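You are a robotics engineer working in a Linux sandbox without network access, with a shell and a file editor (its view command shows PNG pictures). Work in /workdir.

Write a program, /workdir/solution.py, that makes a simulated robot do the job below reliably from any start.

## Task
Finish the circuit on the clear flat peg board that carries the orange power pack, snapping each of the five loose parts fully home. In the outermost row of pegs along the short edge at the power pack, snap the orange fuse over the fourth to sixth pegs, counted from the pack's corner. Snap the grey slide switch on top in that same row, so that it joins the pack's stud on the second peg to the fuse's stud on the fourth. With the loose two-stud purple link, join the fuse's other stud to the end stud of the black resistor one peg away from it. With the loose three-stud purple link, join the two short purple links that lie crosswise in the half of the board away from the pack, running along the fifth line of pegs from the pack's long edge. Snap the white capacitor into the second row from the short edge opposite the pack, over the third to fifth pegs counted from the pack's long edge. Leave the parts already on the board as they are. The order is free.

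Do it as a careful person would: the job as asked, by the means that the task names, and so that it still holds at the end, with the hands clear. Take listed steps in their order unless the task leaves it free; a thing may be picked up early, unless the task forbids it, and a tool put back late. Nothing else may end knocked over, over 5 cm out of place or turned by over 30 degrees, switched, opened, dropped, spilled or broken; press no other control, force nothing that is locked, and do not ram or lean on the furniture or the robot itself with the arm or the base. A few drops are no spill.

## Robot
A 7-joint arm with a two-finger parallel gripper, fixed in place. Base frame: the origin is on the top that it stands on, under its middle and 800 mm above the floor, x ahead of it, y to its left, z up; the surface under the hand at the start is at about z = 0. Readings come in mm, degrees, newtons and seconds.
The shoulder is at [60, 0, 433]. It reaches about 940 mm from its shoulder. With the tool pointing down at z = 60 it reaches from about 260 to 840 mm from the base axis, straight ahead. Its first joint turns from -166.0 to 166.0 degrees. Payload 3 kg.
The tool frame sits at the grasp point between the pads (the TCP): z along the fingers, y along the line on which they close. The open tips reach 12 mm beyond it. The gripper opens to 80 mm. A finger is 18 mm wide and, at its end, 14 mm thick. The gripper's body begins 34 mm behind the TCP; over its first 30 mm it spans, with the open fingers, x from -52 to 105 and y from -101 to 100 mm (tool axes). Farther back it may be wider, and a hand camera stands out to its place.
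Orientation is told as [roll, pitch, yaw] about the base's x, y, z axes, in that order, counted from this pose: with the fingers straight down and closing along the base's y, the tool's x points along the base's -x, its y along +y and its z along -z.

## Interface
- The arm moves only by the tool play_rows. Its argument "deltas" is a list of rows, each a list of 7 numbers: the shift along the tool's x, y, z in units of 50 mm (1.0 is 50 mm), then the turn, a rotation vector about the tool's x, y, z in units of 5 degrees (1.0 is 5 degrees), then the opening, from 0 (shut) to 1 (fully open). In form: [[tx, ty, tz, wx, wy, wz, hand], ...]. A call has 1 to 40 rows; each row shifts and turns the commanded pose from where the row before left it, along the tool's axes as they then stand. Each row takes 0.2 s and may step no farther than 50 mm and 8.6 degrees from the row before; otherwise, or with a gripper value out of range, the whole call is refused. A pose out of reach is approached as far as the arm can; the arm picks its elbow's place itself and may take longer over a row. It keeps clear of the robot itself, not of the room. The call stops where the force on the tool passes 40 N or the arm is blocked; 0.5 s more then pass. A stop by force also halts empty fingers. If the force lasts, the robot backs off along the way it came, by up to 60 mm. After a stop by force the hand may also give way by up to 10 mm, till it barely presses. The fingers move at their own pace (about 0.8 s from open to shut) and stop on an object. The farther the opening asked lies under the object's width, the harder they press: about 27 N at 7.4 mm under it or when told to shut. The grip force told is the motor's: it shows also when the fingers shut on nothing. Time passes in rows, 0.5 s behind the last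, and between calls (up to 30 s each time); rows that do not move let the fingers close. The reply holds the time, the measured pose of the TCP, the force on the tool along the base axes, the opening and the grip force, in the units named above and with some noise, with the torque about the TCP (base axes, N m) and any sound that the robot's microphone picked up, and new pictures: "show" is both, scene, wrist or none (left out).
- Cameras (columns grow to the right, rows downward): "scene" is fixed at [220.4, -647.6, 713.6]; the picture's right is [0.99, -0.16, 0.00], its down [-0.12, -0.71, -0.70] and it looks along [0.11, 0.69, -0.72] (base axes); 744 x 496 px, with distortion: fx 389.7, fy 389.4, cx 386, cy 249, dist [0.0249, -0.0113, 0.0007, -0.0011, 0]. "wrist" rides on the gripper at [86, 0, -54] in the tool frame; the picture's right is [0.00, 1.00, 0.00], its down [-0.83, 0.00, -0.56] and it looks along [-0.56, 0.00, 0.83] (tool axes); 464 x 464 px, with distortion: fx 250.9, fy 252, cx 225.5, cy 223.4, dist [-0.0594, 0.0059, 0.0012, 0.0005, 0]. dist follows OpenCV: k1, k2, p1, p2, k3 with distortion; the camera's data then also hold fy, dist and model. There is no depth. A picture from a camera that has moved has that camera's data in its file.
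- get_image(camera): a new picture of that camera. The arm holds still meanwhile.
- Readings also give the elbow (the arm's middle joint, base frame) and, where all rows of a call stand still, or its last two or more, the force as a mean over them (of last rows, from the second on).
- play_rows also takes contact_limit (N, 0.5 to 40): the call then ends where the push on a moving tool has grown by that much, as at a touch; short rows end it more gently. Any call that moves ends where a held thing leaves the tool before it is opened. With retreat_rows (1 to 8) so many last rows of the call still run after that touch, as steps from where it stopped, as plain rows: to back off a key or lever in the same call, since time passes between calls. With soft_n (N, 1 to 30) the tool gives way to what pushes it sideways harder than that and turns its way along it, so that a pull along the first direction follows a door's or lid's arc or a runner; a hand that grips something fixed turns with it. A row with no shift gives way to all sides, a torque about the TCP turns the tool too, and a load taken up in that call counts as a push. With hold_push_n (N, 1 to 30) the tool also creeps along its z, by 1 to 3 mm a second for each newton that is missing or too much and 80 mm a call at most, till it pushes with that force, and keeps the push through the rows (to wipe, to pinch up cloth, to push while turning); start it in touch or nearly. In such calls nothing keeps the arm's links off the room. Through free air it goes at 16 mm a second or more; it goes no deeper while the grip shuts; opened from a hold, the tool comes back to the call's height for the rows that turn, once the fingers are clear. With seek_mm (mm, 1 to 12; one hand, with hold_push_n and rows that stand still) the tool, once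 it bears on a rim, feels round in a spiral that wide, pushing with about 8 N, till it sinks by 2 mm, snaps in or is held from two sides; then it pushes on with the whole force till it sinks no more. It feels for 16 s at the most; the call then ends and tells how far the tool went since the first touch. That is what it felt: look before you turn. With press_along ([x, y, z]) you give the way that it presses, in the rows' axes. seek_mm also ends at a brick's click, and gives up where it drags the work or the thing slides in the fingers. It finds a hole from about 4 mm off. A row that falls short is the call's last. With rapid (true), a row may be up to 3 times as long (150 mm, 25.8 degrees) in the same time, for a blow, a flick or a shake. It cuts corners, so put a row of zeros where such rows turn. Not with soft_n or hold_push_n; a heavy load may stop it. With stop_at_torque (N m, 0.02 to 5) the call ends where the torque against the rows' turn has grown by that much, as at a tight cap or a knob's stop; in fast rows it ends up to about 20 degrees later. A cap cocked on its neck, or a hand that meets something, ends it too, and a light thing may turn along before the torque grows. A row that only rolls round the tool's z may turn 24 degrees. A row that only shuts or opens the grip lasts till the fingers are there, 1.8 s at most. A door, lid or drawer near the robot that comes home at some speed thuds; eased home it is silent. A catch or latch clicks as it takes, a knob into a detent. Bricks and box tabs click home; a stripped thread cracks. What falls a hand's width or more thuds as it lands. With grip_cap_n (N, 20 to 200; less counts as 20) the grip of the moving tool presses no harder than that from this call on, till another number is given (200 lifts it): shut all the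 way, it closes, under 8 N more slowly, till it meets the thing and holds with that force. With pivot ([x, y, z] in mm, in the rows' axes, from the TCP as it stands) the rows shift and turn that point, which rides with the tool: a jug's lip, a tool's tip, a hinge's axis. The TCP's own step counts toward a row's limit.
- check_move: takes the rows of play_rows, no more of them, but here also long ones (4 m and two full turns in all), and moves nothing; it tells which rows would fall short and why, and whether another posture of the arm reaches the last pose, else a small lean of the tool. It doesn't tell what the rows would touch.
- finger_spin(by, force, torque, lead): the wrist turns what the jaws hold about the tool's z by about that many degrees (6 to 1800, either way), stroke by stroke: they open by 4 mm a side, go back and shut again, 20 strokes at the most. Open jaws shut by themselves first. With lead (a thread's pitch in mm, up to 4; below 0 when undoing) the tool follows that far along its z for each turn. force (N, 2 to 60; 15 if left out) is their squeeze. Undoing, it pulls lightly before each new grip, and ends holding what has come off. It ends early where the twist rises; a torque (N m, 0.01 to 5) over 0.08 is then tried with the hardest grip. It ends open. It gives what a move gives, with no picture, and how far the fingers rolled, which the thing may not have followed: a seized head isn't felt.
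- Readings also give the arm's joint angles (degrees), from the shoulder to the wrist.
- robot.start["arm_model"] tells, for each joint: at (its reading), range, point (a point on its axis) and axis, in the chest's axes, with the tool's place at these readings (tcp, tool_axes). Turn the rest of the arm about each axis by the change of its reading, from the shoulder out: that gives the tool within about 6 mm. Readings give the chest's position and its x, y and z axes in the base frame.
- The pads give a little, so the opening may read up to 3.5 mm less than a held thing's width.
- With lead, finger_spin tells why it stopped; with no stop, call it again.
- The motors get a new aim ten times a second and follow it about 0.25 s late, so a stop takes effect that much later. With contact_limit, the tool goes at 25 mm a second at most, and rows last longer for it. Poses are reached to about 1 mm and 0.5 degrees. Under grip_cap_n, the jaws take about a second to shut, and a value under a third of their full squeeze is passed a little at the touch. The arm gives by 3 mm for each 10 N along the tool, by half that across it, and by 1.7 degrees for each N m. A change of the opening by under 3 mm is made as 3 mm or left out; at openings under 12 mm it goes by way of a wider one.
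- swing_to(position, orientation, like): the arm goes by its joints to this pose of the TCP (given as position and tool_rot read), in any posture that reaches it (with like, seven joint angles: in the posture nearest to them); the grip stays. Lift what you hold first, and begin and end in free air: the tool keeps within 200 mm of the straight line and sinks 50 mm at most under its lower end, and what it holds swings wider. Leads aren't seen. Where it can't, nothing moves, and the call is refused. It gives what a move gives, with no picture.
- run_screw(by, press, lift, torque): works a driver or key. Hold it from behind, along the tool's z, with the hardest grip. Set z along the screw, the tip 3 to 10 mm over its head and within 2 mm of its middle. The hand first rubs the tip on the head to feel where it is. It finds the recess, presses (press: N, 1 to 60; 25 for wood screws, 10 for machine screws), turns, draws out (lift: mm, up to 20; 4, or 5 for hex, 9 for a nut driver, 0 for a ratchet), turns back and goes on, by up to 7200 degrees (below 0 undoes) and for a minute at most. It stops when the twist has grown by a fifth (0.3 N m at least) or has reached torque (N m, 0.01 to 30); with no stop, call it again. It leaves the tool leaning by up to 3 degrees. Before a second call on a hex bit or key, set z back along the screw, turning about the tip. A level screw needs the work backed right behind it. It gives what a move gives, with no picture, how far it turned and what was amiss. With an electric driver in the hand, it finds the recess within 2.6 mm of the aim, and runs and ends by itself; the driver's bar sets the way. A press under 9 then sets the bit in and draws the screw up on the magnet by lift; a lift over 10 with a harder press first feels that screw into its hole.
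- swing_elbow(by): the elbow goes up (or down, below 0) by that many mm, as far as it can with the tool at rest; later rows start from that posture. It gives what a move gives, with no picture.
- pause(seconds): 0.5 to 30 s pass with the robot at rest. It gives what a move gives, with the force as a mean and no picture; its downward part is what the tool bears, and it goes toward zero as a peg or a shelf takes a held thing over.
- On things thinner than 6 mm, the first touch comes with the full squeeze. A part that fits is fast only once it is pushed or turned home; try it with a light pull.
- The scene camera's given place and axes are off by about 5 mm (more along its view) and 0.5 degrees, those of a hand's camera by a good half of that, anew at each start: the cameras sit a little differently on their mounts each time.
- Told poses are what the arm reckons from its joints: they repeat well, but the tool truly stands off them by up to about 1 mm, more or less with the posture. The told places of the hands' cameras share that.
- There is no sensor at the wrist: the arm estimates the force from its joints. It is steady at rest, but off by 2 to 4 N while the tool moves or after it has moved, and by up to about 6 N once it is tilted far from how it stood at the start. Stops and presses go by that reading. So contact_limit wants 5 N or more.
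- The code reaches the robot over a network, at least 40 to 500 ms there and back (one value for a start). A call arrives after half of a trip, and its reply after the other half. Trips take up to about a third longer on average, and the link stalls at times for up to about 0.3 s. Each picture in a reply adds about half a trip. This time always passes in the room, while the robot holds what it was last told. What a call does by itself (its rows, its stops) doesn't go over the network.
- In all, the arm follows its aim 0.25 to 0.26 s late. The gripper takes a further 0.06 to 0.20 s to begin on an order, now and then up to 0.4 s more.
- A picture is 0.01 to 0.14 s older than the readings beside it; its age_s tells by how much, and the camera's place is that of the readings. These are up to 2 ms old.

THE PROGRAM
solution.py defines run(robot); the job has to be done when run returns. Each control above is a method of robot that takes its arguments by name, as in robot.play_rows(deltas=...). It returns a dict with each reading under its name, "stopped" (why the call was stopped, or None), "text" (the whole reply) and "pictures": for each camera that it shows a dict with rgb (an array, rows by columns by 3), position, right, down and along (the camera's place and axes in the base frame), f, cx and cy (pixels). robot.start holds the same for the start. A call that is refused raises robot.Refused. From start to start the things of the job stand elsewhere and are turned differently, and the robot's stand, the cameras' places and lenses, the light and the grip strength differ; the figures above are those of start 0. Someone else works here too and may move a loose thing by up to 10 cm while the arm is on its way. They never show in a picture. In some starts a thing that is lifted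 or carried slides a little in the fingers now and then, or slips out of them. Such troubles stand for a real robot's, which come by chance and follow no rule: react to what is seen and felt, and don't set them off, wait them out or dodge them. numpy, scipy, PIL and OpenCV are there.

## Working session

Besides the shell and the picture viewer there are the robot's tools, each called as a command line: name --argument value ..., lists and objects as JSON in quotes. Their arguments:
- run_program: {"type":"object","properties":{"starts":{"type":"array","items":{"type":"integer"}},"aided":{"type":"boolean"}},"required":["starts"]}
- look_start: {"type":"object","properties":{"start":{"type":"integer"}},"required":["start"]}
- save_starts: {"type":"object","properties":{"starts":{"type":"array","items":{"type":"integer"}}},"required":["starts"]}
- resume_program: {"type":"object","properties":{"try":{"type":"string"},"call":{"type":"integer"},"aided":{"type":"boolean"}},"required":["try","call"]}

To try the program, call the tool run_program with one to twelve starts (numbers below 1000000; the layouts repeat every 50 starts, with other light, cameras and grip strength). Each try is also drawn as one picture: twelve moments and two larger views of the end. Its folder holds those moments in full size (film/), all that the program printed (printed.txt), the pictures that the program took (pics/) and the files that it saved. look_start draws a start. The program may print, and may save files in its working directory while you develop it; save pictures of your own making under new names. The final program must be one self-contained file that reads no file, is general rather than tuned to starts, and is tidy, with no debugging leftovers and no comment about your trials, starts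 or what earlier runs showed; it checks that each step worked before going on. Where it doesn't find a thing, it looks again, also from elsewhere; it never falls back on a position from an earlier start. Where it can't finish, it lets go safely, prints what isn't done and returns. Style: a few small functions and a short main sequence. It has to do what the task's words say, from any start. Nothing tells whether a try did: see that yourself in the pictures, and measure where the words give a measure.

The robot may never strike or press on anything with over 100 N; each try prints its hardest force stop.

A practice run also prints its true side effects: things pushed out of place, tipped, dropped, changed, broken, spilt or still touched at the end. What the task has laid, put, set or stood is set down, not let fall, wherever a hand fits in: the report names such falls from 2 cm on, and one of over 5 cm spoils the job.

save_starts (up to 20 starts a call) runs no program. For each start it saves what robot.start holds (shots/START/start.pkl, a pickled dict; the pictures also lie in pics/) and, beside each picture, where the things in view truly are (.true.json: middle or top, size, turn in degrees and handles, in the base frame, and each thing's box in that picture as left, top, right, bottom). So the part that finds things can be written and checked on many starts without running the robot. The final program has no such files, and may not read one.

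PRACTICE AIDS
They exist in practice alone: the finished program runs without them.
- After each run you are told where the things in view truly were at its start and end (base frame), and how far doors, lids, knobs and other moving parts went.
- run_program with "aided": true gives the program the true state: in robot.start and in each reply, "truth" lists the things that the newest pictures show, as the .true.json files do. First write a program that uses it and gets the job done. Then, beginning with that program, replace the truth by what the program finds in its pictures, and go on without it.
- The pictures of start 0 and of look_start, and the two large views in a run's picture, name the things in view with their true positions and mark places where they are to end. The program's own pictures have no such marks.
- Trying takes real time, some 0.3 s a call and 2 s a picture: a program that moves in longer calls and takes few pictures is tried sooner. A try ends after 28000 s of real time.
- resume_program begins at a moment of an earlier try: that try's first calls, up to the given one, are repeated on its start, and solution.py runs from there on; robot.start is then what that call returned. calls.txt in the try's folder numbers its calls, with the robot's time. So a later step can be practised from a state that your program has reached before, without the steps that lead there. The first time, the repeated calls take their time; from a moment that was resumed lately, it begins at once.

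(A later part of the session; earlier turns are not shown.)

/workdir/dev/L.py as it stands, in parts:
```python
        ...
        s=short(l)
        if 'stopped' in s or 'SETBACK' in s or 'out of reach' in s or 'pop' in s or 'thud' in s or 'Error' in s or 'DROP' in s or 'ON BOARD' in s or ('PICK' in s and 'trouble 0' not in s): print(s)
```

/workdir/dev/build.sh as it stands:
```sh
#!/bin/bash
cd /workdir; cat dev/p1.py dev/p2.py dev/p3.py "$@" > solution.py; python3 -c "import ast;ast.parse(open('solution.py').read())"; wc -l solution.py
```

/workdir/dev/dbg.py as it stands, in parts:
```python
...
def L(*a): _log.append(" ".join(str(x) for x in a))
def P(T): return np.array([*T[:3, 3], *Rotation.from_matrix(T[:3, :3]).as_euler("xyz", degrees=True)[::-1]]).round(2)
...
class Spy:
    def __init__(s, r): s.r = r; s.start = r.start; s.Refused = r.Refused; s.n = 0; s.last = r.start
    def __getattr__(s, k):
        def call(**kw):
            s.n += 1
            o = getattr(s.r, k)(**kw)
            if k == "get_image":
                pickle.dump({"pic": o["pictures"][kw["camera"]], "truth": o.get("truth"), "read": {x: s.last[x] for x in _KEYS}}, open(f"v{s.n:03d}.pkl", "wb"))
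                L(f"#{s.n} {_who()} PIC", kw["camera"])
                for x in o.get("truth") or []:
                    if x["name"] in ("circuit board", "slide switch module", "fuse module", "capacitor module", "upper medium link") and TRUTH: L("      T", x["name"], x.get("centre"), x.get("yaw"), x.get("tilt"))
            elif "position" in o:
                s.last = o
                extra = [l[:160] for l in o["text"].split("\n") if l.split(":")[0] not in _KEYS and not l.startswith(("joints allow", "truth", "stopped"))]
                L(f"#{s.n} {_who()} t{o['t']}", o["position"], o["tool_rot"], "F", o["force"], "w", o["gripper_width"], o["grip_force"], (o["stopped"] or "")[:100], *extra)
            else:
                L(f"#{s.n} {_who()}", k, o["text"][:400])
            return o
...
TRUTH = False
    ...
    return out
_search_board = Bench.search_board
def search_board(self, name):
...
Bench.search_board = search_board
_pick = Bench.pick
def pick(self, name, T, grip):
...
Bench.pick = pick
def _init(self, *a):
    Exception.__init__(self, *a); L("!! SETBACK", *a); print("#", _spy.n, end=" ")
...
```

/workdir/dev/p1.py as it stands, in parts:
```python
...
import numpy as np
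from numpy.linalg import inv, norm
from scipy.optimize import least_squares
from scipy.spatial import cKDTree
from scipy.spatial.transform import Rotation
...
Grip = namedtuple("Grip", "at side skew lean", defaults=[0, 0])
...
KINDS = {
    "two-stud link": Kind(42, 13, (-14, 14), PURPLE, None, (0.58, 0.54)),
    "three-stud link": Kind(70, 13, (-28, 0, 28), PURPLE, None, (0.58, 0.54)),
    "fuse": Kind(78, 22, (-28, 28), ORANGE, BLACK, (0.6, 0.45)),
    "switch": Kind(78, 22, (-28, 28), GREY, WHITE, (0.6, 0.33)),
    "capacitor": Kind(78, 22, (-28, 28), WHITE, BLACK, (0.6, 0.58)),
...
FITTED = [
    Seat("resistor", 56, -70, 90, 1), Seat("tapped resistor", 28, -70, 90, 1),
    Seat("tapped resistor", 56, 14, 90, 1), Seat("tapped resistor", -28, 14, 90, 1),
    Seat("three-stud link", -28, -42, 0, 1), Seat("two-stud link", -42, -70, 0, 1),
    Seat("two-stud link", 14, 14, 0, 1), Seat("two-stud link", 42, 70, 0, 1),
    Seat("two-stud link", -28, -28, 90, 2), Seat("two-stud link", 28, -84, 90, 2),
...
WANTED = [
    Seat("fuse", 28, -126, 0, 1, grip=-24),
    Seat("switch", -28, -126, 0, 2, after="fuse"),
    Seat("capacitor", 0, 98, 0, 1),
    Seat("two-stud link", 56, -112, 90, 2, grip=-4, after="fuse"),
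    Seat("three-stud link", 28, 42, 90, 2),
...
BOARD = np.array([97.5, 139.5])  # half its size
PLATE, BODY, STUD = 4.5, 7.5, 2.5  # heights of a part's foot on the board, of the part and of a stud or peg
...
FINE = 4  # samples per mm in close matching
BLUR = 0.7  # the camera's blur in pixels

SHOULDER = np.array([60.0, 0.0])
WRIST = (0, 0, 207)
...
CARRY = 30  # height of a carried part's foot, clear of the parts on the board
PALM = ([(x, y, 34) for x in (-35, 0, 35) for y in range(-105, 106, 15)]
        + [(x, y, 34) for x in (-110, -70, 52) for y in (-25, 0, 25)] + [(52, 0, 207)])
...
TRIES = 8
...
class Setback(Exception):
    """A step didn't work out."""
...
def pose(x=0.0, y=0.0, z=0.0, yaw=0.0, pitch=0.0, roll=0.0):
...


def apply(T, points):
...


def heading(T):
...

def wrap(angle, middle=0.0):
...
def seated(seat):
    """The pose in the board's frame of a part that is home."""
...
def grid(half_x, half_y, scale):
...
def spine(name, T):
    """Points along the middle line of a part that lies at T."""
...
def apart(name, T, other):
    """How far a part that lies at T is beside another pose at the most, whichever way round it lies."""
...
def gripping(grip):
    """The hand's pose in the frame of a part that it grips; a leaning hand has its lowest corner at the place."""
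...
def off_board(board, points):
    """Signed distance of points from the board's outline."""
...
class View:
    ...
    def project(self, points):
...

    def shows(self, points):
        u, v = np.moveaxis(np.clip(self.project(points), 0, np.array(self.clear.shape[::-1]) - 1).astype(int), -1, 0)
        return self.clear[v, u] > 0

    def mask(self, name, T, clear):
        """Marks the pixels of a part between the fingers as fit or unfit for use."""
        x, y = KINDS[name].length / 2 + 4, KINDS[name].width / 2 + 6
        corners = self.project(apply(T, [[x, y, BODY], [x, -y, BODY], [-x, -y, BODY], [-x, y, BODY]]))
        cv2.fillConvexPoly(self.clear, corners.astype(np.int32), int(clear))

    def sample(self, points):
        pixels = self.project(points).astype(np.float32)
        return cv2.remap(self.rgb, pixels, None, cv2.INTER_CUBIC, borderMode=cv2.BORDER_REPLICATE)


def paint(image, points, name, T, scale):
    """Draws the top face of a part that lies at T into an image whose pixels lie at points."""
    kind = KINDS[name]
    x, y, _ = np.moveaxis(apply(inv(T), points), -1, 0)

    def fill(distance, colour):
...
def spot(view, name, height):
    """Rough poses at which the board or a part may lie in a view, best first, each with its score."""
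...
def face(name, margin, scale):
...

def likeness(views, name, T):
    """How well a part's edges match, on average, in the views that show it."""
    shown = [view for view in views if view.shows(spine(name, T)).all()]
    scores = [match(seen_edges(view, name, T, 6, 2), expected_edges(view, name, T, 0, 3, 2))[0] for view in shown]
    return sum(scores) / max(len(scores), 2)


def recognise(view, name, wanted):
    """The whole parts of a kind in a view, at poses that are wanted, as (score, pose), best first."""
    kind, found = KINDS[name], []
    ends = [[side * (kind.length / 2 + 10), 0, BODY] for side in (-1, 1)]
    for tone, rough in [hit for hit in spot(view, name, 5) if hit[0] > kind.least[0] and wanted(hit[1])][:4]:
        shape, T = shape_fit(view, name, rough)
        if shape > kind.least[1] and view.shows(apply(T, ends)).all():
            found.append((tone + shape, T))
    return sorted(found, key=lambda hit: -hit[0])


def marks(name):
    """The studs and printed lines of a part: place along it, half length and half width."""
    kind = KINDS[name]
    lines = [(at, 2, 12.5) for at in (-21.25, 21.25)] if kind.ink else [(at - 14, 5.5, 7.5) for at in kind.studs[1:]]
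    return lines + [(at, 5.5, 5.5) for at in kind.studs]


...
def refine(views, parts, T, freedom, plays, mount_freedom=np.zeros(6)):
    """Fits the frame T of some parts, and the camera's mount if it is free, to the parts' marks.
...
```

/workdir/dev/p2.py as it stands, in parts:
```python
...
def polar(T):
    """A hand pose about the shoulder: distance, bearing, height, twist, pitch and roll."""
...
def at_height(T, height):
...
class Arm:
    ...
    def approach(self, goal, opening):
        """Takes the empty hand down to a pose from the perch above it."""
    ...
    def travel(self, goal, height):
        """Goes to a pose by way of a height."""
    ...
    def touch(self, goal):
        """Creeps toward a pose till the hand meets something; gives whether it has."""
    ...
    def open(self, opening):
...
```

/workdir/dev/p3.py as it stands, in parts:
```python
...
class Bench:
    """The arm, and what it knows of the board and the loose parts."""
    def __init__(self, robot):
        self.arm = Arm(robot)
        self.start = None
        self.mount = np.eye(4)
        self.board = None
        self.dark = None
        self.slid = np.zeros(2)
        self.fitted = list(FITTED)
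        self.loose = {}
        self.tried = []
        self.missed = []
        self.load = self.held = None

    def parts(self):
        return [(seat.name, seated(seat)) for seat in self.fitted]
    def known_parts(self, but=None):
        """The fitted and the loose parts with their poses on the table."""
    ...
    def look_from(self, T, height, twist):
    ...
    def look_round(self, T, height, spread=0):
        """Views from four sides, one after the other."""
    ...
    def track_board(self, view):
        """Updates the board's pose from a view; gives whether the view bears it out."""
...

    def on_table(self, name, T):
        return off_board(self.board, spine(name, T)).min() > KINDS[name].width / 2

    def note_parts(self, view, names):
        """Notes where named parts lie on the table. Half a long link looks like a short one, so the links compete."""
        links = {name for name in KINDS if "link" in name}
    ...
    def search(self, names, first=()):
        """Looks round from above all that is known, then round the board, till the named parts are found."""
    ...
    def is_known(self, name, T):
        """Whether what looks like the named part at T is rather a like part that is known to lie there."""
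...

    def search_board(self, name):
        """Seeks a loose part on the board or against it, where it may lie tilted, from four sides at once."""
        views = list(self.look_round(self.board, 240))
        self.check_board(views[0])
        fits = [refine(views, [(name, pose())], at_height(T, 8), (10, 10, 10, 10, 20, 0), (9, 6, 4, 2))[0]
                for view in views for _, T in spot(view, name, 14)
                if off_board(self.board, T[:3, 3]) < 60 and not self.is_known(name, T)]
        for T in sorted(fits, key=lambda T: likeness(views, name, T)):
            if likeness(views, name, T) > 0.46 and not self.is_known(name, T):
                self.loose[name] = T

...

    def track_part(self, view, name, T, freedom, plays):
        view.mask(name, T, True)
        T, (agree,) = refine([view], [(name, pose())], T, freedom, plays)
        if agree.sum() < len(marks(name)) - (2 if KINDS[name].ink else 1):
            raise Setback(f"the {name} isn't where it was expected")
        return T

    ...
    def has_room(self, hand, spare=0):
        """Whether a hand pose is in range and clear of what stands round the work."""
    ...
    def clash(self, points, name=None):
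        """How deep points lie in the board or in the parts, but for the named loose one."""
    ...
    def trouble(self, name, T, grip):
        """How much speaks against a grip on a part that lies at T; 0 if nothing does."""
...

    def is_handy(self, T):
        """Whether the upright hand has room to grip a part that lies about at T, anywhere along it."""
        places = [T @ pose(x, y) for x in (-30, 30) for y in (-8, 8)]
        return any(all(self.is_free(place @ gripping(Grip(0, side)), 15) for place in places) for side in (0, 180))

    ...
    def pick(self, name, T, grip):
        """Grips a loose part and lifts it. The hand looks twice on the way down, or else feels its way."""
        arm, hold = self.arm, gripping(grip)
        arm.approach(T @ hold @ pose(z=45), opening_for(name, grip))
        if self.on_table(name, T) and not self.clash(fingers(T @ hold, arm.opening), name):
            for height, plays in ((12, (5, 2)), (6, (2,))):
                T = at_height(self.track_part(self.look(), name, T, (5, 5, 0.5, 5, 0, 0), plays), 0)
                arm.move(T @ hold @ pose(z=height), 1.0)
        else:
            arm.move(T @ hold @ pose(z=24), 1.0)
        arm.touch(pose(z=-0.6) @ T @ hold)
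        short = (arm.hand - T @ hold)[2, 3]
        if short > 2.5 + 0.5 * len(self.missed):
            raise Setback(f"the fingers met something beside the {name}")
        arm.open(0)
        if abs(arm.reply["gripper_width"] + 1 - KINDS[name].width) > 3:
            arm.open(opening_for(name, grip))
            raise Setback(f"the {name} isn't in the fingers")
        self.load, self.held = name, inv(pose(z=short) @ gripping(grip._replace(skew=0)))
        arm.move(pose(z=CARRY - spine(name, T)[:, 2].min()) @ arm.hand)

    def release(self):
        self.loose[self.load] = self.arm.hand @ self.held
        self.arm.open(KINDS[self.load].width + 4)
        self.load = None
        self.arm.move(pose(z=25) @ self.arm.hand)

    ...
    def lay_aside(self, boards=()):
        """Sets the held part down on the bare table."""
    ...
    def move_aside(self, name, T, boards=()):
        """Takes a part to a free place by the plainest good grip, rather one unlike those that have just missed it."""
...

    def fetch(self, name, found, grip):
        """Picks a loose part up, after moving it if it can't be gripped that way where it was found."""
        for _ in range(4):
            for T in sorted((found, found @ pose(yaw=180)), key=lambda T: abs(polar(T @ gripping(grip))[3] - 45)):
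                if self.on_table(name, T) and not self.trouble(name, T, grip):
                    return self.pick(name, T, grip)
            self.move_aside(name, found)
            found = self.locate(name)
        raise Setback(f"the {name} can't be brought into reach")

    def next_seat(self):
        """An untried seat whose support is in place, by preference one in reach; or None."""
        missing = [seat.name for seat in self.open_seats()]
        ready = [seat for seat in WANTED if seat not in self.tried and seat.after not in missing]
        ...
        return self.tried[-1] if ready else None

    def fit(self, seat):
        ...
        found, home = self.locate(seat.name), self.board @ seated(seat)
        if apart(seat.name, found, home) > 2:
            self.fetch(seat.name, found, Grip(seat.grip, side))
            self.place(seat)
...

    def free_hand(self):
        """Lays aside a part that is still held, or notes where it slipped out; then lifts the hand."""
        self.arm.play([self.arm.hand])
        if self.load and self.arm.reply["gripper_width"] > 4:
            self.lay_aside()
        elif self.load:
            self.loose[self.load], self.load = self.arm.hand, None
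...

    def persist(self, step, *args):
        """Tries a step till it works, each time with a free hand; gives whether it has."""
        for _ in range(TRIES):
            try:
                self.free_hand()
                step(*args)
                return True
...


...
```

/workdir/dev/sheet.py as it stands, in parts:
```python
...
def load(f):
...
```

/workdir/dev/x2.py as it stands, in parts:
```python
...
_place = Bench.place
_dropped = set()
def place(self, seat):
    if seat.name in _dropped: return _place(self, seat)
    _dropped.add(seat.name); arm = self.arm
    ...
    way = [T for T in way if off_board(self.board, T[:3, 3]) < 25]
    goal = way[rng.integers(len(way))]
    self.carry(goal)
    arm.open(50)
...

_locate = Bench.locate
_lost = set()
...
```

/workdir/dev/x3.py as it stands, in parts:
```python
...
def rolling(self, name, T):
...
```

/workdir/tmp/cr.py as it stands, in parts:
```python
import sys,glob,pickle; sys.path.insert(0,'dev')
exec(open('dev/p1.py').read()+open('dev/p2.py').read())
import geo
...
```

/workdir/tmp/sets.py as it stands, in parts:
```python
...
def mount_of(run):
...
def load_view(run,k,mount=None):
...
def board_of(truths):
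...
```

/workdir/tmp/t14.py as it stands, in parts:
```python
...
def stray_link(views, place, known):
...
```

```bash
cd /workdir; python3 - <<'E'
p='dev/p1.py'; s=open(p).read()
def rep(a,b,cnt=1):
    global s
    assert s.count(a)==cnt,(a,s.count(a))
    s=s.replace(a,b)
rep('''        return cv2.remap(self.rgb, pixels, None, cv2.INTER_CUBIC, borderMode=cv2.BORDER_REPLICATE)
''','''        return cv2.remap(self.rgb, pixels, None, cv2.INTER_CUBIC, borderMode=cv2.BORDER_REPLICATE)

    def purple(self, points):
        """For each point: 1 if it looks purple, -1 if it doesn't, 0 if the view doesn't show it."""
        r, g, b = np.moveaxis(np.log(cv2.GaussianBlur(self.rgb, (0, 0), 0.8) + 20), -1, 0)
        hue = np.minimum(r - g - np.median(r - g), 1.5 * (b - g - np.median(b - g)))
        return np.where(hue[self.pixels(points)] > 0.14, 1, -1) * self.shows(points)
''')
rep('''    def shows(self, points):
        u, v = np.moveaxis(np.clip(self.project(points), 0, np.array(self.clear.shape[::-1]) - 1).astype(int), -1, 0)
        return self.clear[v, u] > 0
''','''    def pixels(self, points):
        """The rows and the columns of points."""
        u, v = np.moveaxis(self.project(points).round().clip(0, np.array(self.clear.shape[::-1]) - 1).astype(int), -1, 0)
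        return v, u

    def shows(self, points):
        return self.clear[self.pixels(points)] > 0
''')
rep('''"""Marks the pixels of a part between the fingers as fit or unfit for use."""''','''"""Marks the pixels of a part as fit or unfit for use."""''')
rep('''def likeness(views, name, T):
    """How well a part's edges match, on average, in the views that show it."""
    shown = [view for view in views if view.shows(spine(name, T)).all()]
''','''def is_underside(view, name, T):
    """Whether a link is plain purple where its face has stripes."""
    stripes = [[at - 14 + x, y, BODY] for at in KINDS[name].studs[1:] for x in (-2, 0, 2) for y in (-2, 0, 2)]
    return view.purple(apply(T, stripes)).sum() > 0


def likeness(views, name, T):
    """How well a part's edges match, on average, in the views that show its face."""
    shown = [view for view in views if view.shows(spine(name, T)).all() and not is_underside(view, name, T)]
''')
rep('''        if shape > kind.least[1] and view.shows(apply(T, ends)).all():''','''        if shape > kind.least[1] and view.shows(apply(T, ends)).all() and not is_underside(view, name, T):''')
rep('''def marks(name):''','''def stray_link(views, name, place, known):
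    """The rough pose of a link near a place, whichever face is up, that is none of the known parts; or None."""
    for view in views:
        for other, T in known:
            if "link" in other:
                view.mask(other, T, False)
    points = apply(pose(*place[:2, 3]), [grid(NEAR, NEAR, 0.6) + (0, 0, z) for z in range(2, 34, 2)])
    lumps, _ = ndimage.label(sum(view.purple(points) for view in views) >= 2)
    sizes = np.bincount(lumps[lumps > 0], minlength=1)
    if sizes.max() < 20:
        return None
    lump = points[lumps == sizes.argmax()]
    x, y, z = lump.mean(0)
    axis = np.linalg.eigh(np.cov(lump[:, :2].T))[1][:, 1]
    axis *= 1 if axis @ place[:2, 0] > 0 else -1
    if np.ptp(lump[:, :2] @ axis) > 0.4 * KINDS[name].length:
        return pose(x, y, max(z - 9, 0), np.degrees(np.arctan2(axis[1], axis[0])))


def marks(name):''')
rep("from numpy.linalg import inv, norm\n","from numpy.linalg import inv, norm\nfrom scipy import ndimage\n")
rep("BLUR = 0.7  # the camera's blur in pixels\n","BLUR = 0.7  # the camera's blur in pixels\nNEAR = 170  # how far round a place a close search reaches\n")
open(p,'w').write(s)

p='dev/p3.py'; s=open(p).read()
rep('''        self.load = self.held = None
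''','''        self.load = self.held = None
        self.wary = self.tipped = False
''')
rep('''    def on_table(self, name, T):
        return off_board(self.board, spine(name, T)).min() > KINDS[name].width / 2
''','''    def on_table(self, name, T):
        """Whether a part lies flat and face up on the table, clear of the board."""
        line = spine(name, T)
        return not self.tipped and line[:, 2].max() < 3 and off_board(self.board, line).min() > KINDS[name].width / 2
''')
old=s[s.index("    def search_board(self, name):"):s.index("    def track_part(")]
rep(old,'''    def search_closely(self, name, place):
        """Seeks a loose part near a place from four sides at once. It may lie tilted, and a link may have tipped over."""
        views = list(self.look_round(place, 240))
        for view in views:
            self.track_board(view)
        fits = [refine(views, [(name, pose())], at_height(T, 8), (10, 10, 10, 10, 20, 0), (9, 6, 4, 2))[0]
                for view in views for tone, T in spot(view, name, 14)
                if norm(T[:2, 3] - place[:2, 3]) < NEAR and not self.is_known(name, T)
                and (tone > KINDS[name].least[0] or off_board(self.board, T[:3, 3]) < 60)]
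        fits = [T for T in fits if likeness(views, name, T) > 0.46 and not self.is_known(name, T)]
        if fits:
            self.loose[name] = max(fits, key=lambda T: likeness(views, name, T))
        elif "link" in name and (T := stray_link(views, name, place, self.known_parts())) is not None:
            self.loose[name], self.tipped = T, True

    def locate(self, name):
        """The rough pose of a loose part, freshly seen."""
        last = [self.loose.pop(name)] if name in self.loose else []
        self.tipped = False
        if last and not self.wary:
            self.note_parts(self.look_from(last[0], 150, 90), {name})
        for place in (*last, self.board):
            if name not in self.loose:
                self.search_closely(name, place)
        self.search({name}, last)
        if name not in self.loose:
            raise Setback(f"the {name} isn't in sight")
        return self.loose[name]

''')
rep('''    def is_handy(self, T):
        """Whether the upright hand has room to grip a part that lies about at T, anywhere along it."""
''','''    def rolling(self, T, name, spare=0):
        """The hand's poses before and after it rolls over a link that lies at T, if there is room; or None."""
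        for side in (90, -90):
            hands = [T @ pose(yaw=side) @ pose(3) @ gripping(Grip(0, 0, lean=lean)) for lean in (50, -20)]
            if (all(self.has_room(hand, spare) for hand in hands)
                    and not self.clash(apply(T, grid(110 + spare, 100 + spare, 0.1).reshape(-1, 3)), name)):
                return hands

    def is_handy(self, T):
        """Whether the hand has room to grip the held part anywhere along it, or to roll it over, if it lies about at T."""
        if self.tipped:
            return self.rolling(T, self.load, 20) is not None
''')
rep('''        if abs(arm.reply["gripper_width"] + 1 - KINDS[name].width) > 3:''','''        if not (1 if self.tipped else KINDS[name].width - 4) < arm.reply["gripper_width"] < KINDS[name].width + 2:''')
rep('''        self.arm.open(KINDS[self.load].width + 4)
''','''        self.arm.open(np.clip(self.arm.reply["gripper_width"] + 5, 17, 80))
''')
old=s[s.index("    def fetch(self, name, found, grip):"):s.index("    def next_seat(")]
rep(old,'''    def roll_over(self, name, T):
        """Pinches a tipped link by its ends, leans the hand the other way and sets the link on its next face."""
        arm, (before, after) = self.arm, self.rolling(at_height(T, 0), name)
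        arm.approach(pose(z=15) @ before, 80)
        arm.touch(pose(z=-0.6) @ before)
        arm.open(0)
        self.load, self.held = name, inv(arm.hand) @ T
        arm.travel(pose(z=6) @ after, 35)
        arm.touch(pose(z=-3) @ after)
        self.release()

    def fetch(self, name, found, grip):
        """Picks a loose part up, after moving or righting it if it can't be gripped that way as it was found."""
        for _ in range(TRIES):
            for T in sorted((found, found @ pose(yaw=180)), key=lambda T: abs(polar(T @ gripping(grip))[3] - 45)):
                if self.on_table(name, T) and not self.trouble(name, T, grip):
                    return self.pick(name, T, grip)
            if self.tipped and self.rolling(at_height(found, 0), name):
                self.roll_over(name, found)
            else:
                self.move_aside(name, found)
            found = self.locate(name)
        raise Setback(f"the {name} can't be brought to hand")

''')
rep("        if apart(seat.name, found, home) > 2:","        if self.tipped or apart(seat.name, found, home) > 2:")
rep('''        if self.load and self.arm.reply["gripper_width"] > 4:
            self.lay_aside()
''','''        if self.load and self.arm.reply["gripper_width"] > 1:
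            try:
                self.lay_aside()
            except Setback:
                self.arm.touch(at_height(self.arm.hand, 0))
                self.release()
''')
rep('''        for _ in range(TRIES):
            try:
                self.free_hand()
''','''        for attempt in range(TRIES):
            self.wary = attempt % 2 == 1
            try:
                self.free_hand()
''')
rep('''        """Tries a step till it works, each time with a free hand; gives whether it has."""''','''        """Tries a step till it works, each time with a free hand and every other time warily; gives whether it has."""''')
open(p,'w').write(s)

p='dev/dbg.py'; s=open(p).read()
old=s[s.index("_search_board = Bench"):s.index("_pick = Bench.pick")]
rep(old,'''_search_closely = Bench.search_closely
def search_closely(self, name, place):
    _search_closely(self, name, place)
    L("   ON BOARD", name, *([P(self.loose[name])[:5].round(1), "rel", P(inv(self.board) @ self.loose[name])[:4].round(), "TIPPED" * self.tipped] if name in self.loose else [None]))
Bench.search_closely = search_closely
''')
open(p,'w').write(s)
E
cat > tmp/t18.py <<'E'
exec(open('/workdir/tmp/sets.py').read())
import time
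sets=[]
for run,n in (('032_start9',321),('032_start9',410),('032_start13',298),('032_start13',402),('031_start13',1512)):
    ks=[int(m) for m in re.findall(r'#(\d+) \S*search_board\S* PIC',open(f'runs/{run}/log.txt').read()) if int(m)>=n][:4]
    sets.append((run,ks,mount_of(run),None))
for d in pickle.load(open('tmp/drops.pkl','rb')):
    if 'link' in d['name']: sets.append((d['dir'].split('/')[-1],d['files'][:4],d['mount'],None))
for run,n,c in (('036_start16',106,(363,207)),('036_start16',198,(365,199)),('036_start16',270,(271,400)),('036_start63',87,(410,260)),('036_start16',83,(362,196)),('036_start16',293,(271,415)),('036_start63',64,(397,261))):
    ks=[int(k) for k in re.findall(r'#(\d+) \S* PIC',open(f'runs/{run}/log.txt').read()) if int(k)>=n][1:5]
    sets.append((run,ks,mount_of(run),c))
for run,ks,mount,c in sets:
    vt=[load_view(run,k,mount) for k in ks]; views=[v for v,_ in vt]
    if c is None:
        B=board_of([t for _,t in vt]); B,_=refine(views,[(s.name,seated(s)) for s in FITTED],B,(3,3,0,1,0,0),(4,2))
        known=[(s.name,B@seated(s)) for s in FITTED if 'link' in s.name]; place=B
    else: known=[]; place=pose(*c); 
    tr={tuple(t['centre']):t for _,T in vt for t in T if 'link' in t['name'] and all(norm(np.array(t['centre'][:2])-k[:2,3])>3 for _,k in known)}
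    if c is not None: known=[('three-stud link' if t['size'][1]>50 else 'two-stud link',pose(*t['centre'][:2],t['centre'][2]-5,t['yaw']+90)) for t in tr.values() if norm(np.array(t['centre'][:2])-c)>10]
    t0=time.time(); T=stray_link(views,'two-stud link',place,known); line=f"{run} {time.time()-t0:.1f}s"
    if T is not None and tr:
        t=min(tr.values(),key=lambda t:norm(t['centre'][:2]-T[:2,3])); e=T[:3,3]-t['centre']
        line+=f" {t['name'][:5]} t{t['tilt']} z{t['centre'][2]} e{e.round(1)} dy{wrap(2*(heading(T)-t['yaw']-90))/2:.0f}"
    print(line, T is None)
E
python3 tmp/t18.py
```

```text
032_start9 0.5s True
032_start9 0.6s upper t90 z19.0 e[-1.3 -1.7 -6.7] dy-35 False
032_start13 0.5s short t84 z12.0 e[ 0.4  0.8 -6.5] dy-70 False
032_start13 0.9s upper t164 z14.0 e[-6.1 12.9 -9. ] dy-2 False
031_start13 0.6s upper t158 z14.0 e[-7.1 13.8 -9.1] dy-5 False
030_start13 0.5s True
030_start13 0.5s True
030_start16 0.5s upper t36 z10.0 e[ 1.2 -0.2 -5.6] dy-0 False
030_start16 0.5s short t31 z12.0 e[-111.7  -20.8   -8.2] dy68 False
030_start60 0.5s True
030_start63 0.5s short t174 z9.0 e[ 1.4 -0.7 -4.7] dy-17 False
030_start66 0.5s short t86 z12.0 e[ 0.2  0.1 -5.1] dy71 False
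030_start66 0.6s upper t17 z8.0 e[ 0.3  0.3 -5.4] dy1 False
030_start9 0.7s True
036_start16 0.5s upper t90 z7.0 e[ 1.7 -0.3 -5.6] dy0 False
036_start16 0.5s upper t90 z7.0 e[ 2.6  0.  -6.5] dy45 False
036_start16 0.5s short t90 z7.0 e[-0.4  0.4 -6.1] dy-0 False
036_start63 0.8s upper t90 z7.0 e[-0.3 15.9 -6.9] dy12 False
036_start16 0.6s upper t155 z5.0 e[-0.5  0.7 -3.1] dy0 False
036_start16 0.5s short t155 z5.0 e[ 0.2 -0.6 -2.7] dy-2 False
036_start63 0.6s upper t155 z5.0 e[ 0.3 13.8 -3.6] dy-1 False
```

```bash
cd /workdir; python3 - <<'E'
p='dev/p1.py'; s=open(p).read()
a=s[s.index("    lumps, _ = ndimage.label("):s.index("    lump = points[")]
s=s.replace(a,'''    purple = sum(view.purple(points) for view in views) >= 2
    lumps = ndimage.label(ndimage.binary_dilation(purple, iterations=4))[0] * purple
    sizes = np.bincount(lumps[purple], minlength=1)
    if sizes.max() < 20:
        return None
''')
open(p,'w').write(s)
p='tmp/t18.py'; s=open(p).read()
s=s.replace("    print(line, T is None)","    print(line, '' if T is not None and norm(e[:2])<5 else [(t['name'][:5],t['tilt'],P(inv(place)@pose(*t['centre']))[:3].round()) for t in tr.values() if norm(t['centre'][:2]-place[:2,3])<200])")
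open(p,'w').write(s)
E
python3 tmp/t18.py
```

```text
032_start9 0.9s short t90 z11.0 e[ 0.2  0.6 -4.5] dy-89 
032_start9 0.5s upper t90 z19.0 e[ -8.2 -10.4  -8. ] dy-23 [('short', 90, array([-10.,  12.,  11.])), ('upper', 90, array([-21.,  57.,  19.]))]
032_start13 0.6s short t84 z12.0 e[ 0.6  0.7 -6.7] dy-70 
032_start13 0.6s upper t164 z14.0 e[-2.4  5.1 -8. ] dy-2 [('upper', 164, array([ 4., 39., 14.])), ('short', 84, array([ 11., -95.,  12.]))]
031_start13 0.4s upper t158 z14.0 e[-3.   5.5 -8.1] dy-4 [('upper', 158, array([ 5., 39., 14.])), ('short', 90, array([ 11., -95.,  12.]))]
030_start13 0.4s short t25 z14.0 e[ 3.2 -0.1 -7.8] dy-8 
030_start13 0.5s upper t7 z21.0 e[ 3.5 -4.  -9.5] dy-4 [('upper', 7, array([ 56., -70.,  21.]))]
030_start16 0.6s upper t36 z10.0 e[ 1.2 -0.2 -5.6] dy-0 
030_start16 0.5s short t31 z12.0 e[-111.7  -20.8   -8.2] dy68 [('short', 72, array([-187.,   17.,  110.])), ('short', 31, array([-39., -83.,  12.])), ('short', 72, array([-179.,   44.,  110.]))]
030_start60 0.5s short t10 z6.0 e[ 1.9 -0.3 -6. ] dy1 
030_start63 0.5s short t174 z9.0 e[ 1.4 -0.7 -4.7] dy-17 
030_start66 0.5s short t86 z12.0 e[ 0.2  0.1 -5.1] dy71 
030_start66 0.5s upper t17 z8.0 e[ 0.4 -0.9 -5.7] dy-1 
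030_start9 0.5s short t39 z18.0 e[ 0.5  1.4 -9.3] dy3 
036_start16 0.5s upper t90 z7.0 e[ 1.7 -0.3 -5.6] dy0 
036_start16 0.5s upper t90 z7.0 e[ 2.6  0.  -6.5] dy45 
036_start16 0.5s short t90 z7.0 e[-0.4  0.4 -6.1] dy-0 
036_start63 0.5s upper t90 z7.0 e[-0.8  3.6 -7. ] dy12 
036_start16 0.5s upper t155 z5.0 e[-0.8  0.7 -3.1] dy0 
036_start16 0.5s short t155 z5.0 e[ 0.2 -0.6 -2.8] dy-1 
036_start63 0.5s upper t155 z5.0 e[-0.5  0.2 -3.7] dy-1 
```

```bash
cd /workdir; python3 - <<'E'
p='dev/p1.py'; s=open(p).read()
a=s[s.index("    lump = points[lumps"):s.index("def marks(name)")]
s=s.replace(a,'''    lump = points[lumps == sizes.argmax()]
    x, y, z = lump.mean(0)
    dx, dy = np.linalg.eigh(np.cov(lump[:, :2].T))[1][:, 1]
    turn = wrap(2 * np.degrees(np.arctan2(dy, dx)), 2 * heading(place)) / 2
    T = pose(x, y, max(z - 9, 0), turn)
    ends = np.percentile(apply(inv(T), lump)[:, 0], (2, 98))
    return T @ pose(ends.mean()) if np.ptp(ends) > 0.4 * KINDS[name].length else None


''')
open(p,'w').write(s)
p='dev/x2.py'; s=open(p).read()
s=s.replace("    goal = way[rng.integers(len(way))]\n","    way = [T for T in way if not self.clash(np.vstack([apply(T, grid(50, 30, 0.1).reshape(-1, 3)), apply(T @ inv(self.held), PALM)]), seat.name)] or [at_height(home, CARRY)]\n    goal = way[rng.integers(len(way))]\n")
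s=s.replace("    if seat.name in _dropped: return","    if seat.name in _dropped or seat.name not in DROP: return")
s=s.replace("_dropped = set()","_dropped = set(); DROP = ('two-stud link', 'three-stud link')")
s=s[:s.index("_locate = Bench.locate")]
open(p,'w').write(s)
p='dev/dbg.py'; s=open(p).read()
s=s.replace("def _init(self, *a):",'''_roll_over = Bench.roll_over
def roll_over(self, name, T):
    L("   ROLL", name, P(T)[:4].round(1))
    _roll_over(self, name, T)
Bench.roll_over = roll_over
def _init(self, *a):''')
s=s.replace('''                for x in o.get("truth") or []:''','''                tip = [f"{x['name'][:5]} {x['centre']} t{x['tilt']}" for x in o.get("truth") or [] if ("link" in x["name"] or "module" in x["name"]) and x.get("tilt", 0) > 45 and x["centre"][2] < 35]
                if tip and tip != getattr(s, "tip", None): L("   DROP-TRUTH", *tip); s.tip = tip
                for x in o.get("truth") or []:''')
s=s.replace("s.n = 0;","s.n = 0; s.tip = None;")
open(p,'w').write(s)
p='dev/L.py'; s=open(p).read()
s=s.replace("or 'ON BOARD' in s","or 'ON BOARD' in s or 'ROLL' in s")
open(p,'w').write(s)
E
python3 tmp/t18.py | cut -c1-75 | tail -9
cat > dev/x5.py <<'E'

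# ---- development: tips both links first
_survey = Bench.survey
def survey(self):
    _survey(self)
    for name in ("three-stud link", "two-stud link"):
        T = self.locate(name); self.tipped = True
        self.move_aside(name, T); T = at_height(self.loose[name], 0)
        self.roll_over(name, T)
        if name == "three-stud link":
            T = self.locate(name)
            if self.rolling(at_height(T, 0), name): self.roll_over(name, T)
    self.fitted += [s for s in WANTED if "link" not in s.name]; self.tried += [s for s in WANTED if "link" not in s.name]
Bench.survey = survey
def _fit(self, seat):
    self.fetch(seat.name, self.locate(seat.name), Grip(0, 180)); print(_spy.n, "righted", seat.name); self.lay_aside()
Bench.fit = _fit
E
dev/build.sh dev/dbg.py dev/x5.py
```

```text
030_start66 0.5s upper t17 z8.0 e[ 0.6 -1.4 -5.7] dy-1 
030_start9 0.5s short t39 z18.0 e[-0.5  2.6 -9.3] dy3 
036_start16 0.5s upper t90 z7.0 e[ 0.  -0.3 -5.6] dy0 
036_start16 0.4s upper t90 z7.0 e[ 0.   0.1 -6.5] dy45 
036_start16 0.7s short t90 z7.0 e[-0.8  0.4 -6.1] dy-0 
036_start63 0.7s upper t90 z7.0 e[-0.8  1.7 -7. ] dy12 
036_start16 0.5s upper t155 z5.0 e[-0.8  0.7 -3.1] dy0 
036_start16 0.5s short t155 z5.0 e[ 0.9 -0.6 -2.8] dy-1 
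036_start63 0.5s upper t155 z5.0 e[-0.5 -0.1 -3.7] dy-1 
1177 solution.py
```

run_program --starts '[16,63,59]' --aided true

```text
start 16: the program ran to its end; ended at 133 s after 54 calls; force stops 0; side effects: none; picture: runs/037_start16/film.png
truly, at the start (base frame, mm): circuit board middle [619.0, 203.0, 4.0], turned -164.0 degrees; tapped resistor middle [569.0, 174.0, 10.0], turned -164.0 degrees; short link middle [598.0, 124.0, 10.0], turned -164.0 degrees; short link middle [558.0, 214.0, 17.0], turned -164.0 degrees; short link middle [609.0, 186.0, 10.0], turned -164.0 degrees; resistor module middle [546.0, 255.0, 10.0], turned -164.0 degrees; tapped resistor middle [650.0, 197.0, 10.0], turned -164.0 degrees; tapped resistor middle [573.0, 263.0, 10.0], turned -164.0 degrees; short link middle [569.0, 276.0, 17.0], turned -164.0 degrees; short link middle [638.0, 237.0, 17.0], turned -164.0 degrees; lower medium link middle [634.0, 251.0, 10.0], turned -164.0 degrees; short link middle [640.0, 282.0, 10.0], turned -164.0 degrees; red led module middle [815.0, 182.0, 150.0], turned -90.0 degrees; jack plug middle [675.0, 299.0, 35.0], turned -164.0 degrees; short link middle [803.0, 210.0, 110.0], turned -90.0 degrees; power pack middle [659.0, 317.0, 16.0], turned -164.0 degrees
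truly, at the end (base frame, mm): circuit board middle [619.0, 203.0, 4.0], turned -164.0 degrees; upper medium link middle [340.0, 241.0, 5.0], turned -90.0 degrees; short link middle [270.0, 320.0, 5.0], turned -90.0 degrees; slide switch module middle [400.0, 420.0, 5.0], turned -90.0 degrees; main switch middle [400.0, 423.0, 12.0], slid to 0.0 (shut 0.0, open 6.0); resistor module middle [546.0, 255.0, 10.0], turned -164.0 degrees; short link middle [558.0, 214.0, 17.0], turned -164.0 degrees; fuse module middle [480.0, 420.0, 5.0], turned -90.0 degrees; short link middle [569.0, 276.0, 17.0], turned -164.0 degrees; tapped resistor middle [573.0, 263.0, 10.0], turned -164.0 degrees; tapped resistor middle [569.0, 174.0, 10.0], turned -164.0 degrees; short link middle [609.0, 186.0, 10.0], turned -164.0 degrees; short link middle [598.0, 124.0, 10.0], turned -164.0 degrees; capacitor module middle [560.0, 420.0, 6.0], turned -90.0 degrees; lower medium link middle [634.0, 251.0, 10.0], turned -164.0 degrees; short link middle [638.0, 237.0, 17.0], turned -164.0 degrees
truly, parts that move: main switch slides from 0 (shut) to 6 (open) mm: 0 at the start, 0 to 0 on the way, 0 at the end
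~~~^^^^^^
  File "solution.py", line 1081, in run
    if bench.persist(bench.survey):
       ~~~~~~~~~~~~~^^^^^^^^^^^^^^
  File "solution.py", line 1072, in persist
    step(*args)
    ~~~~^^^^^^^
  File "solution.py", line 1169, in survey
    self.roll_over(name, T)
    ~~~~~~~~~~~~~~^^^^^^^^^
  File "solution.py", line 1149, in roll_over
    _roll_over(self, name, T)
    ~~~~~~~~~~^^^^^^^^^^^^^^^
  File "solution.py", line 1011, in roll_over
    arm, (before, after) = self.arm, self.rolling(at_height(T, 0), name)
         ^^^^^^^^^^^^^^^
TypeError: cannot unpack non-iterable NoneType object

start 63: the program ran to its end; ended at 105 s after 35 calls; force stops 0; side effects: none; picture: runs/037_start63/film.png
truly, at the start (base frame, mm): circuit board middle [479.0, 560.0, 4.0], turned 33.0 degrees; main switch middle [127.0, 450.0, 12.0], slid to 0.0 (shut 0.0, open 6.0); slide switch module middle [130.0, 450.0, 5.0], turned 0.0 degrees; fuse module middle [130.0, 530.0, 5.0], turned 0.0 degrees; capacitor module middle [130.0, 610.0, 6.0], turned 0.0 degrees; short link middle [230.0, 320.0, 5.0], turned 0.0 degrees
truly, at the end (base frame, mm): circuit board middle [479.0, 560.0, 4.0], turned 33.0 degrees; upper medium link middle [401.0, 179.0, 5.0], turned 0.0 degrees; short link middle [230.0, 320.0, 5.0], turned 0.0 degrees; lead middle [457.0, 417.0, 43.0]; power pack middle [474.0, 440.0, 16.0], turned 33.0 degrees; jack plug middle [453.0, 452.0, 35.0], turned 33.0 degrees; short link middle [481.0, 478.0, 10.0], turned 33.0 degrees; lower medium link middle [478.0, 510.0, 10.0], turned 33.0 degrees; short link middle [470.0, 521.0, 17.0], turned 33.0 degrees; short link middle [548.0, 504.0, 17.0], turned 33.0 degrees; tapped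 resistor middle [540.0, 516.0, 10.0], turned 33.0 degrees; tapped resistor middle [448.0, 557.0, 10.0], turned 33.0 degrees; slide switch module middle [130.0, 450.0, 5.0], turned 0.0 degrees; main switch middle [127.0, 450.0, 12.0], slid to 0.0 (shut 0.0, open 6.0); resistor module middle [564.0, 531.0, 10.0], turned 33.0 degrees; short link middle [483.0, 579.0, 10.0], turned 33.0 degrees
truly, parts that move: main switch slides from 0 (shut) to 6 (open) mm: 0 at the start, 0 to 0 on the way, 0 at the end; fan turns from 0 (shut) to 360 (open) degrees: -0 at the start, -0 to -0 on the way, -0 at the end
~~~^^^^^^
  File "solution.py", line 1081, in run
    if bench.persist(bench.survey):
       ~~~~~~~~~~~~~^^^^^^^^^^^^^^
  File "solution.py", line 1072, in persist
    step(*args)
    ~~~~^^^^^^^
  File "solution.py", line 1169, in survey
    self.roll_over(name, T)
    ~~~~~~~~~~~~~~^^^^^^^^^
  File "solution.py", line 1149, in roll_over
    _roll_over(self, name, T)
    ~~~~~~~~~~^^^^^^^^^^^^^^^
  File "solution.py", line 1011, in roll_over
    arm, (before, after) = self.arm, self.rolling(at_height(T, 0), name)
         ^^^^^^^^^^^^^^^
TypeError: cannot unpack non-iterable NoneType object

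start 59: the program ran to its end; ended at 117 s after 44 calls; force stops 0; side effects: none; picture: runs/037_start59/film.png
truly, at the start (base frame, mm): circuit board middle [474.0, -287.0, 4.0], turned -51.0 degrees; main switch middle [400.0, 173.0, 12.0], slid to 0.0 (shut 0.0, open 6.0); fuse module middle [480.0, 170.0, 5.0], turned -90.0 degrees; slide switch module middle [400.0, 170.0, 5.0], turned -90.0 degrees; capacitor module middle [560.0, 170.0, 6.0], turned -90.0 degrees; short link middle [270.0, 70.0, 5.0], turned -90.0 degrees; upper medium link middle [270.0, -50.0, 5.0], turned -90.0 degrees; medium link middle [781.0, 72.0, 43.0], turned -90.0 degrees; short link middle [803.0, -12.0, 110.0], turned -90.0 degrees; short link middle [803.0, -40.0, 110.0], turned -90.0 degrees; red led module middle [815.0, -68.0, 150.0], turned -90.0 degrees
truly, at the end (base frame, mm): circuit board middle [474.0, -287.0, 4.0], turned -51.0 degrees; upper medium link middle [430.0, 0.0, 5.0], turned -90.0 degrees; slide switch module middle [400.0, 170.0, 5.0], turned -90.0 degrees; fuse module middle [480.0, 170.0, 5.0], turned -90.0 degrees; short link middle [270.0, 70.0, 5.0], turned -90.0 degrees; capacitor module middle [560.0, 170.0, 6.0], turned -90.0 degrees; tapped resistor middle [467.0, -257.0, 10.0], turned -51.0 degrees; short link middle [435.0, -283.0, 17.0], turned -51.0 degrees; lower medium link middle [424.0, -292.0, 10.0], turned -51.0 degrees; short link middle [494.0, -289.0, 10.0], turned -51.0 degrees; power pack middle [354.0, -295.0, 16.0], turned -51.0 degrees; lead middle [329.0, -281.0, 43.0]; tapped resistor middle [520.0, -322.0, 10.0], turned -51.0 degrees; short link middle [487.0, -348.0, 17.0], turned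 -51.0 degrees; medium link middle [781.0, 72.0, 43.0], turned -90.0 degrees; tapped resistor middle [437.0, -353.0, 10.0], turned -51.0 degrees
truly, parts that move: main switch slides from 0 (shut) to 6 (open) mm: 0 at the start, 0 to 0 on the way, 0 at the end
~~~^^^^^^
  File "solution.py", line 1081, in run
    if bench.persist(bench.survey):
       ~~~~~~~~~~~~~^^^^^^^^^^^^^^
  File "solution.py", line 1072, in persist
    step(*args)
    ~~~~^^^^^^^
  File "solution.py", line 1169, in survey
    self.roll_over(name, T)
    ~~~~~~~~~~~~~~^^^^^^^^^
  File "solution.py", line 1149, in roll_over
    _roll_over(self, name, T)
    ~~~~~~~~~~^^^^^^^^^^^^^^^
  File "solution.py", line 1011, in roll_over
    arm, (before, after) = self.arm, self.rolling(at_height(T, 0), name)
         ^^^^^^^^^^^^^^^
TypeError: cannot unpack non-iterable NoneType object
```

```bash
cd /workdir; python3 - <<'E'
p='dev/p3.py'; s=open(p).read()
def rep(a,b,cnt=1):
    global s
    assert s.count(a)==cnt,(a,s.count(a))
    s=s.replace(a,b)
old=s[s.index("    def rolling(self"):s.index("    def is_handy(")]
rep(old,'''    def rolling(self, name, T, spare=0):
        """The hand's poses before and after it rolls over a link that lies at T, if there is room; or None."""
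        T = pose(*T[:2, 3], yaw=heading(T))
        for side in (90, -90):
            hands = [T @ pose(yaw=side) @ pose(3) @ gripping(Grip(0, 0, lean=lean)) for lean in (50, -20)]
            if (all(self.has_room(hand, spare) for hand in hands)
                    and not self.clash(apply(T, grid(110 + spare, 100 + spare, 0.1).reshape(-1, 3)), name)):
                return hands

''')
rep("self.rolling(T, self.load, 20)","self.rolling(self.load, T, 20)")
rep("self.rolling(at_height(T, 0), name)","self.rolling(name, T)")
rep("self.rolling(at_height(found, 0), name)","self.rolling(name, found)")
open(p,'w').write(s)
p='dev/x5.py'; s=open(p).read()
rep("self.rolling(at_height(T, 0), name)","self.rolling(name, T)")
open(p,'w').write(s)
E
dev/build.sh dev/dbg.py dev/x5.py
```

```text
1178 solution.py
```

run_program --starts '[16,63,59]' --aided true

```text
start 16: the program ran to its end; ended at 1366 s after 672 calls; force stops 8, the hardest at 40 N; side effects: none; picture: runs/038_start16/film.png
truly, at the start (base frame, mm): circuit board middle [619.0, 203.0, 4.0], turned -164.0 degrees; tapped resistor middle [569.0, 174.0, 10.0], turned -164.0 degrees; short link middle [598.0, 124.0, 10.0], turned -164.0 degrees; short link middle [558.0, 214.0, 17.0], turned -164.0 degrees; short link middle [609.0, 186.0, 10.0], turned -164.0 degrees; resistor module middle [546.0, 255.0, 10.0], turned -164.0 degrees; tapped resistor middle [650.0, 197.0, 10.0], turned -164.0 degrees; tapped resistor middle [573.0, 263.0, 10.0], turned -164.0 degrees; short link middle [569.0, 276.0, 17.0], turned -164.0 degrees; short link middle [638.0, 237.0, 17.0], turned -164.0 degrees; lower medium link middle [634.0, 251.0, 10.0], turned -164.0 degrees; short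 link middle [640.0, 282.0, 10.0], turned -164.0 degrees; red led module middle [815.0, 182.0, 150.0], turned -90.0 degrees; jack plug middle [675.0, 299.0, 35.0], turned -164.0 degrees; short link middle [803.0, 210.0, 110.0], turned -90.0 degrees; power pack middle [659.0, 317.0, 16.0], turned -164.0 degrees
truly, at the end (base frame, mm): circuit board middle [619.0, 203.0, 4.0], turned -164.0 degrees; short link middle [803.0, 238.0, 110.0], turned -90.0 degrees; medium link middle [781.0, 322.0, 43.0], turned -90.0 degrees; lead middle [681.0, 334.0, 43.0]; short link middle [803.0, 210.0, 110.0], turned -90.0 degrees; jack plug middle [675.0, 299.0, 35.0], turned -164.0 degrees; red led module middle [815.0, 182.0, 150.0], turned -90.0 degrees; power pack middle [659.0, 317.0, 16.0], turned -164.0 degrees; short link middle [640.0, 282.0, 10.0], turned -164.0 degrees; short link middle [638.0, 237.0, 17.0], turned -164.0 degrees; lower medium link middle [634.0, 251.0, 10.0], turned -164.0 degrees; tapped resistor middle [650.0, 197.0, 10.0], turned -164.0 degrees; short link middle [569.0, 276.0, 17.0], turned -164.0 degrees; tapped resistor middle [573.0, 263.0, 10.0], turned -164.0 degrees; short link middle [609.0, 186.0, 10.0], turned -164.0 degrees; short link middle [558.0, 214.0, 17.0], turned -164.0 degrees
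truly, parts that move: main switch slides from 0 (shut) to 6 (open) mm: 0 at the start, 0 to 0 on the way, 0 at the end
# 102 Setback: stopped in row 3: the force on the tool passed its limit at 40 N (the readings are from after the stop); the commanded pose is now the measured one
# 176 Setback: stopped in row 3: the force on the tool passed its limit at 40 N (the readings are from after the stop); the commanded pose is now the measured one
# 253 Setback: stopped in row 3: the force on the tool passed its limit at 40 N (the readings are from after the stop); the commanded pose is now the measured one
# 340 Setback: stopped in row 3: the force on the tool passed its limit at 40 N (the readings are from after the stop); the commanded pose is now the measured one
# 417 Setback: stopped in row 3: the force on the tool passed its limit at 40 N (the readings are from after the stop); the commanded pose is now the measured one
# 506 Setback: stopped in row 5: the force on the tool passed its limit at 40 N (the readings are from after the stop); the commanded pose is now the measured one
# 583 Setback: stopped in row 3: the force on the tool passed its limit at 40 N (the readings are from after the stop); the commanded pose is now the measured one
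# 670 Setback: stopped in row 3: the force on the tool passed its limit at 40 N (the readings are from after the stop); the commanded pose is now the measured one
Not done: the fuse isn't snapped home.
Not done: the switch isn't snapped home.
Not done: the capacitor isn't snapped home.
Not done: the two-stud link isn't snapped home.
Not done: the three-stud link isn't snapped home.

start 63: the program ran to its end; ended at 290 s after 138 calls; force stops 0; side effects: none; picture: runs/038_start63/film.png
truly, at the start (base frame, mm): circuit board middle [479.0, 560.0, 4.0], turned 33.0 degrees; main switch middle [127.0, 450.0, 12.0], slid to 0.0 (shut 0.0, open 6.0); slide switch module middle [130.0, 450.0, 5.0], turned 0.0 degrees; fuse module middle [130.0, 530.0, 5.0], turned 0.0 degrees; capacitor module middle [130.0, 610.0, 6.0], turned 0.0 degrees; short link middle [230.0, 320.0, 5.0], turned 0.0 degrees
truly, at the end (base frame, mm): circuit board middle [479.0, 560.0, 4.0], turned 33.0 degrees; upper medium link middle [439.0, 181.0, 5.0], turned 0.0 degrees; short link middle [279.0, 300.0, 5.0], turned 0.0 degrees; lead middle [457.0, 417.0, 43.0]; power pack middle [474.0, 440.0, 16.0], turned 33.0 degrees; jack plug middle [453.0, 452.0, 35.0], turned 33.0 degrees; short link middle [481.0, 478.0, 10.0], turned 33.0 degrees; lower medium link middle [478.0, 510.0, 10.0], turned 33.0 degrees; short link middle [548.0, 504.0, 17.0], turned 33.0 degrees; short link middle [470.0, 521.0, 17.0], turned 33.0 degrees; tapped resistor middle [540.0, 516.0, 10.0], turned 33.0 degrees; six-stud link middle [308.0, -157.0, 10.0], turned 0.0 degrees; resistor module middle [564.0, 531.0, 10.0], turned 33.0 degrees; tapped resistor middle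 [448.0, 557.0, 10.0], turned 33.0 degrees; battery middle [182.0, -117.0, 19.0], turned 0.0 degrees; short link middle [541.0, 567.0, 17.0], turned 33.0 degrees
truly, parts that move: main switch slides from 0 (shut) to 6 (open) mm: 0 at the start, 0 to 0 on the way, 0 at the end; fan turns from 0 (shut) to 360 (open) degrees: -0 at the start, -0 to -0 on the way, -0 at the end
108 righted two-stud link
129 righted three-stud link
Snapped home: the fuse.
Snapped home: the switch.
Snapped home: the capacitor.
Not done: the two-stud link isn't snapped home.
Not done: the three-stud link isn't snapped home.

start 59: the program ran to its end; ended at 286 s after 145 calls; force stops 0; side effects: none; picture: runs/038_start59/film.png
truly, at the start (base frame, mm): circuit board middle [474.0, -287.0, 4.0], turned -51.0 degrees; main switch middle [400.0, 173.0, 12.0], slid to 0.0 (shut 0.0, open 6.0); fuse module middle [480.0, 170.0, 5.0], turned -90.0 degrees; slide switch module middle [400.0, 170.0, 5.0], turned -90.0 degrees; capacitor module middle [560.0, 170.0, 6.0], turned -90.0 degrees; short link middle [270.0, 70.0, 5.0], turned -90.0 degrees; upper medium link middle [270.0, -50.0, 5.0], turned -90.0 degrees; medium link middle [781.0, 72.0, 43.0], turned -90.0 degrees; short link middle [803.0, -12.0, 110.0], turned -90.0 degrees; short link middle [803.0, -40.0, 110.0], turned -90.0 degrees; red led module middle [815.0, -68.0, 150.0], turned -90.0 degrees
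truly, at the end (base frame, mm): circuit board middle [474.0, -287.0, 4.0], turned -51.0 degrees; upper medium link middle [432.0, 36.0, 5.0], turned -90.0 degrees; main switch middle [400.0, 173.0, 12.0], slid to 0.0 (shut 0.0, open 6.0); slide switch module middle [400.0, 170.0, 5.0], turned -90.0 degrees; fuse module middle [480.0, 170.0, 5.0], turned -90.0 degrees; capacitor module middle [560.0, 170.0, 6.0], turned -90.0 degrees; tapped resistor middle [467.0, -257.0, 10.0], turned -51.0 degrees; short link middle [435.0, -283.0, 17.0], turned -51.0 degrees; lead middle [329.0, -281.0, 43.0]; lower medium link middle [424.0, -292.0, 10.0], turned -51.0 degrees; power pack middle [354.0, -295.0, 16.0], turned -51.0 degrees; short link middle [555.0, -276.0, 10.0], turned -51.0 degrees; medium link middle [781.0, 72.0, 43.0], turned -90.0 degrees; short link middle [803.0, -12.0, 110.0], turned -90.0 degrees; short link middle [803.0, -40.0, 110.0], turned -90.0 degrees; short link middle [257.0, 350.0, 5.0], turned -91.0 degrees
truly, parts that move: main switch slides from 0 (shut) to 6 (open) mm: 0 at the start, 0 to 0 on the way, 0 at the end
116 righted two-stud link
136 righted three-stud link
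Snapped home: the fuse.
Snapped home: the switch.
Snapped home: the capacitor.
Not done: the two-stud link isn't snapped home.
Not done: the three-stud link isn't snapped home.
```

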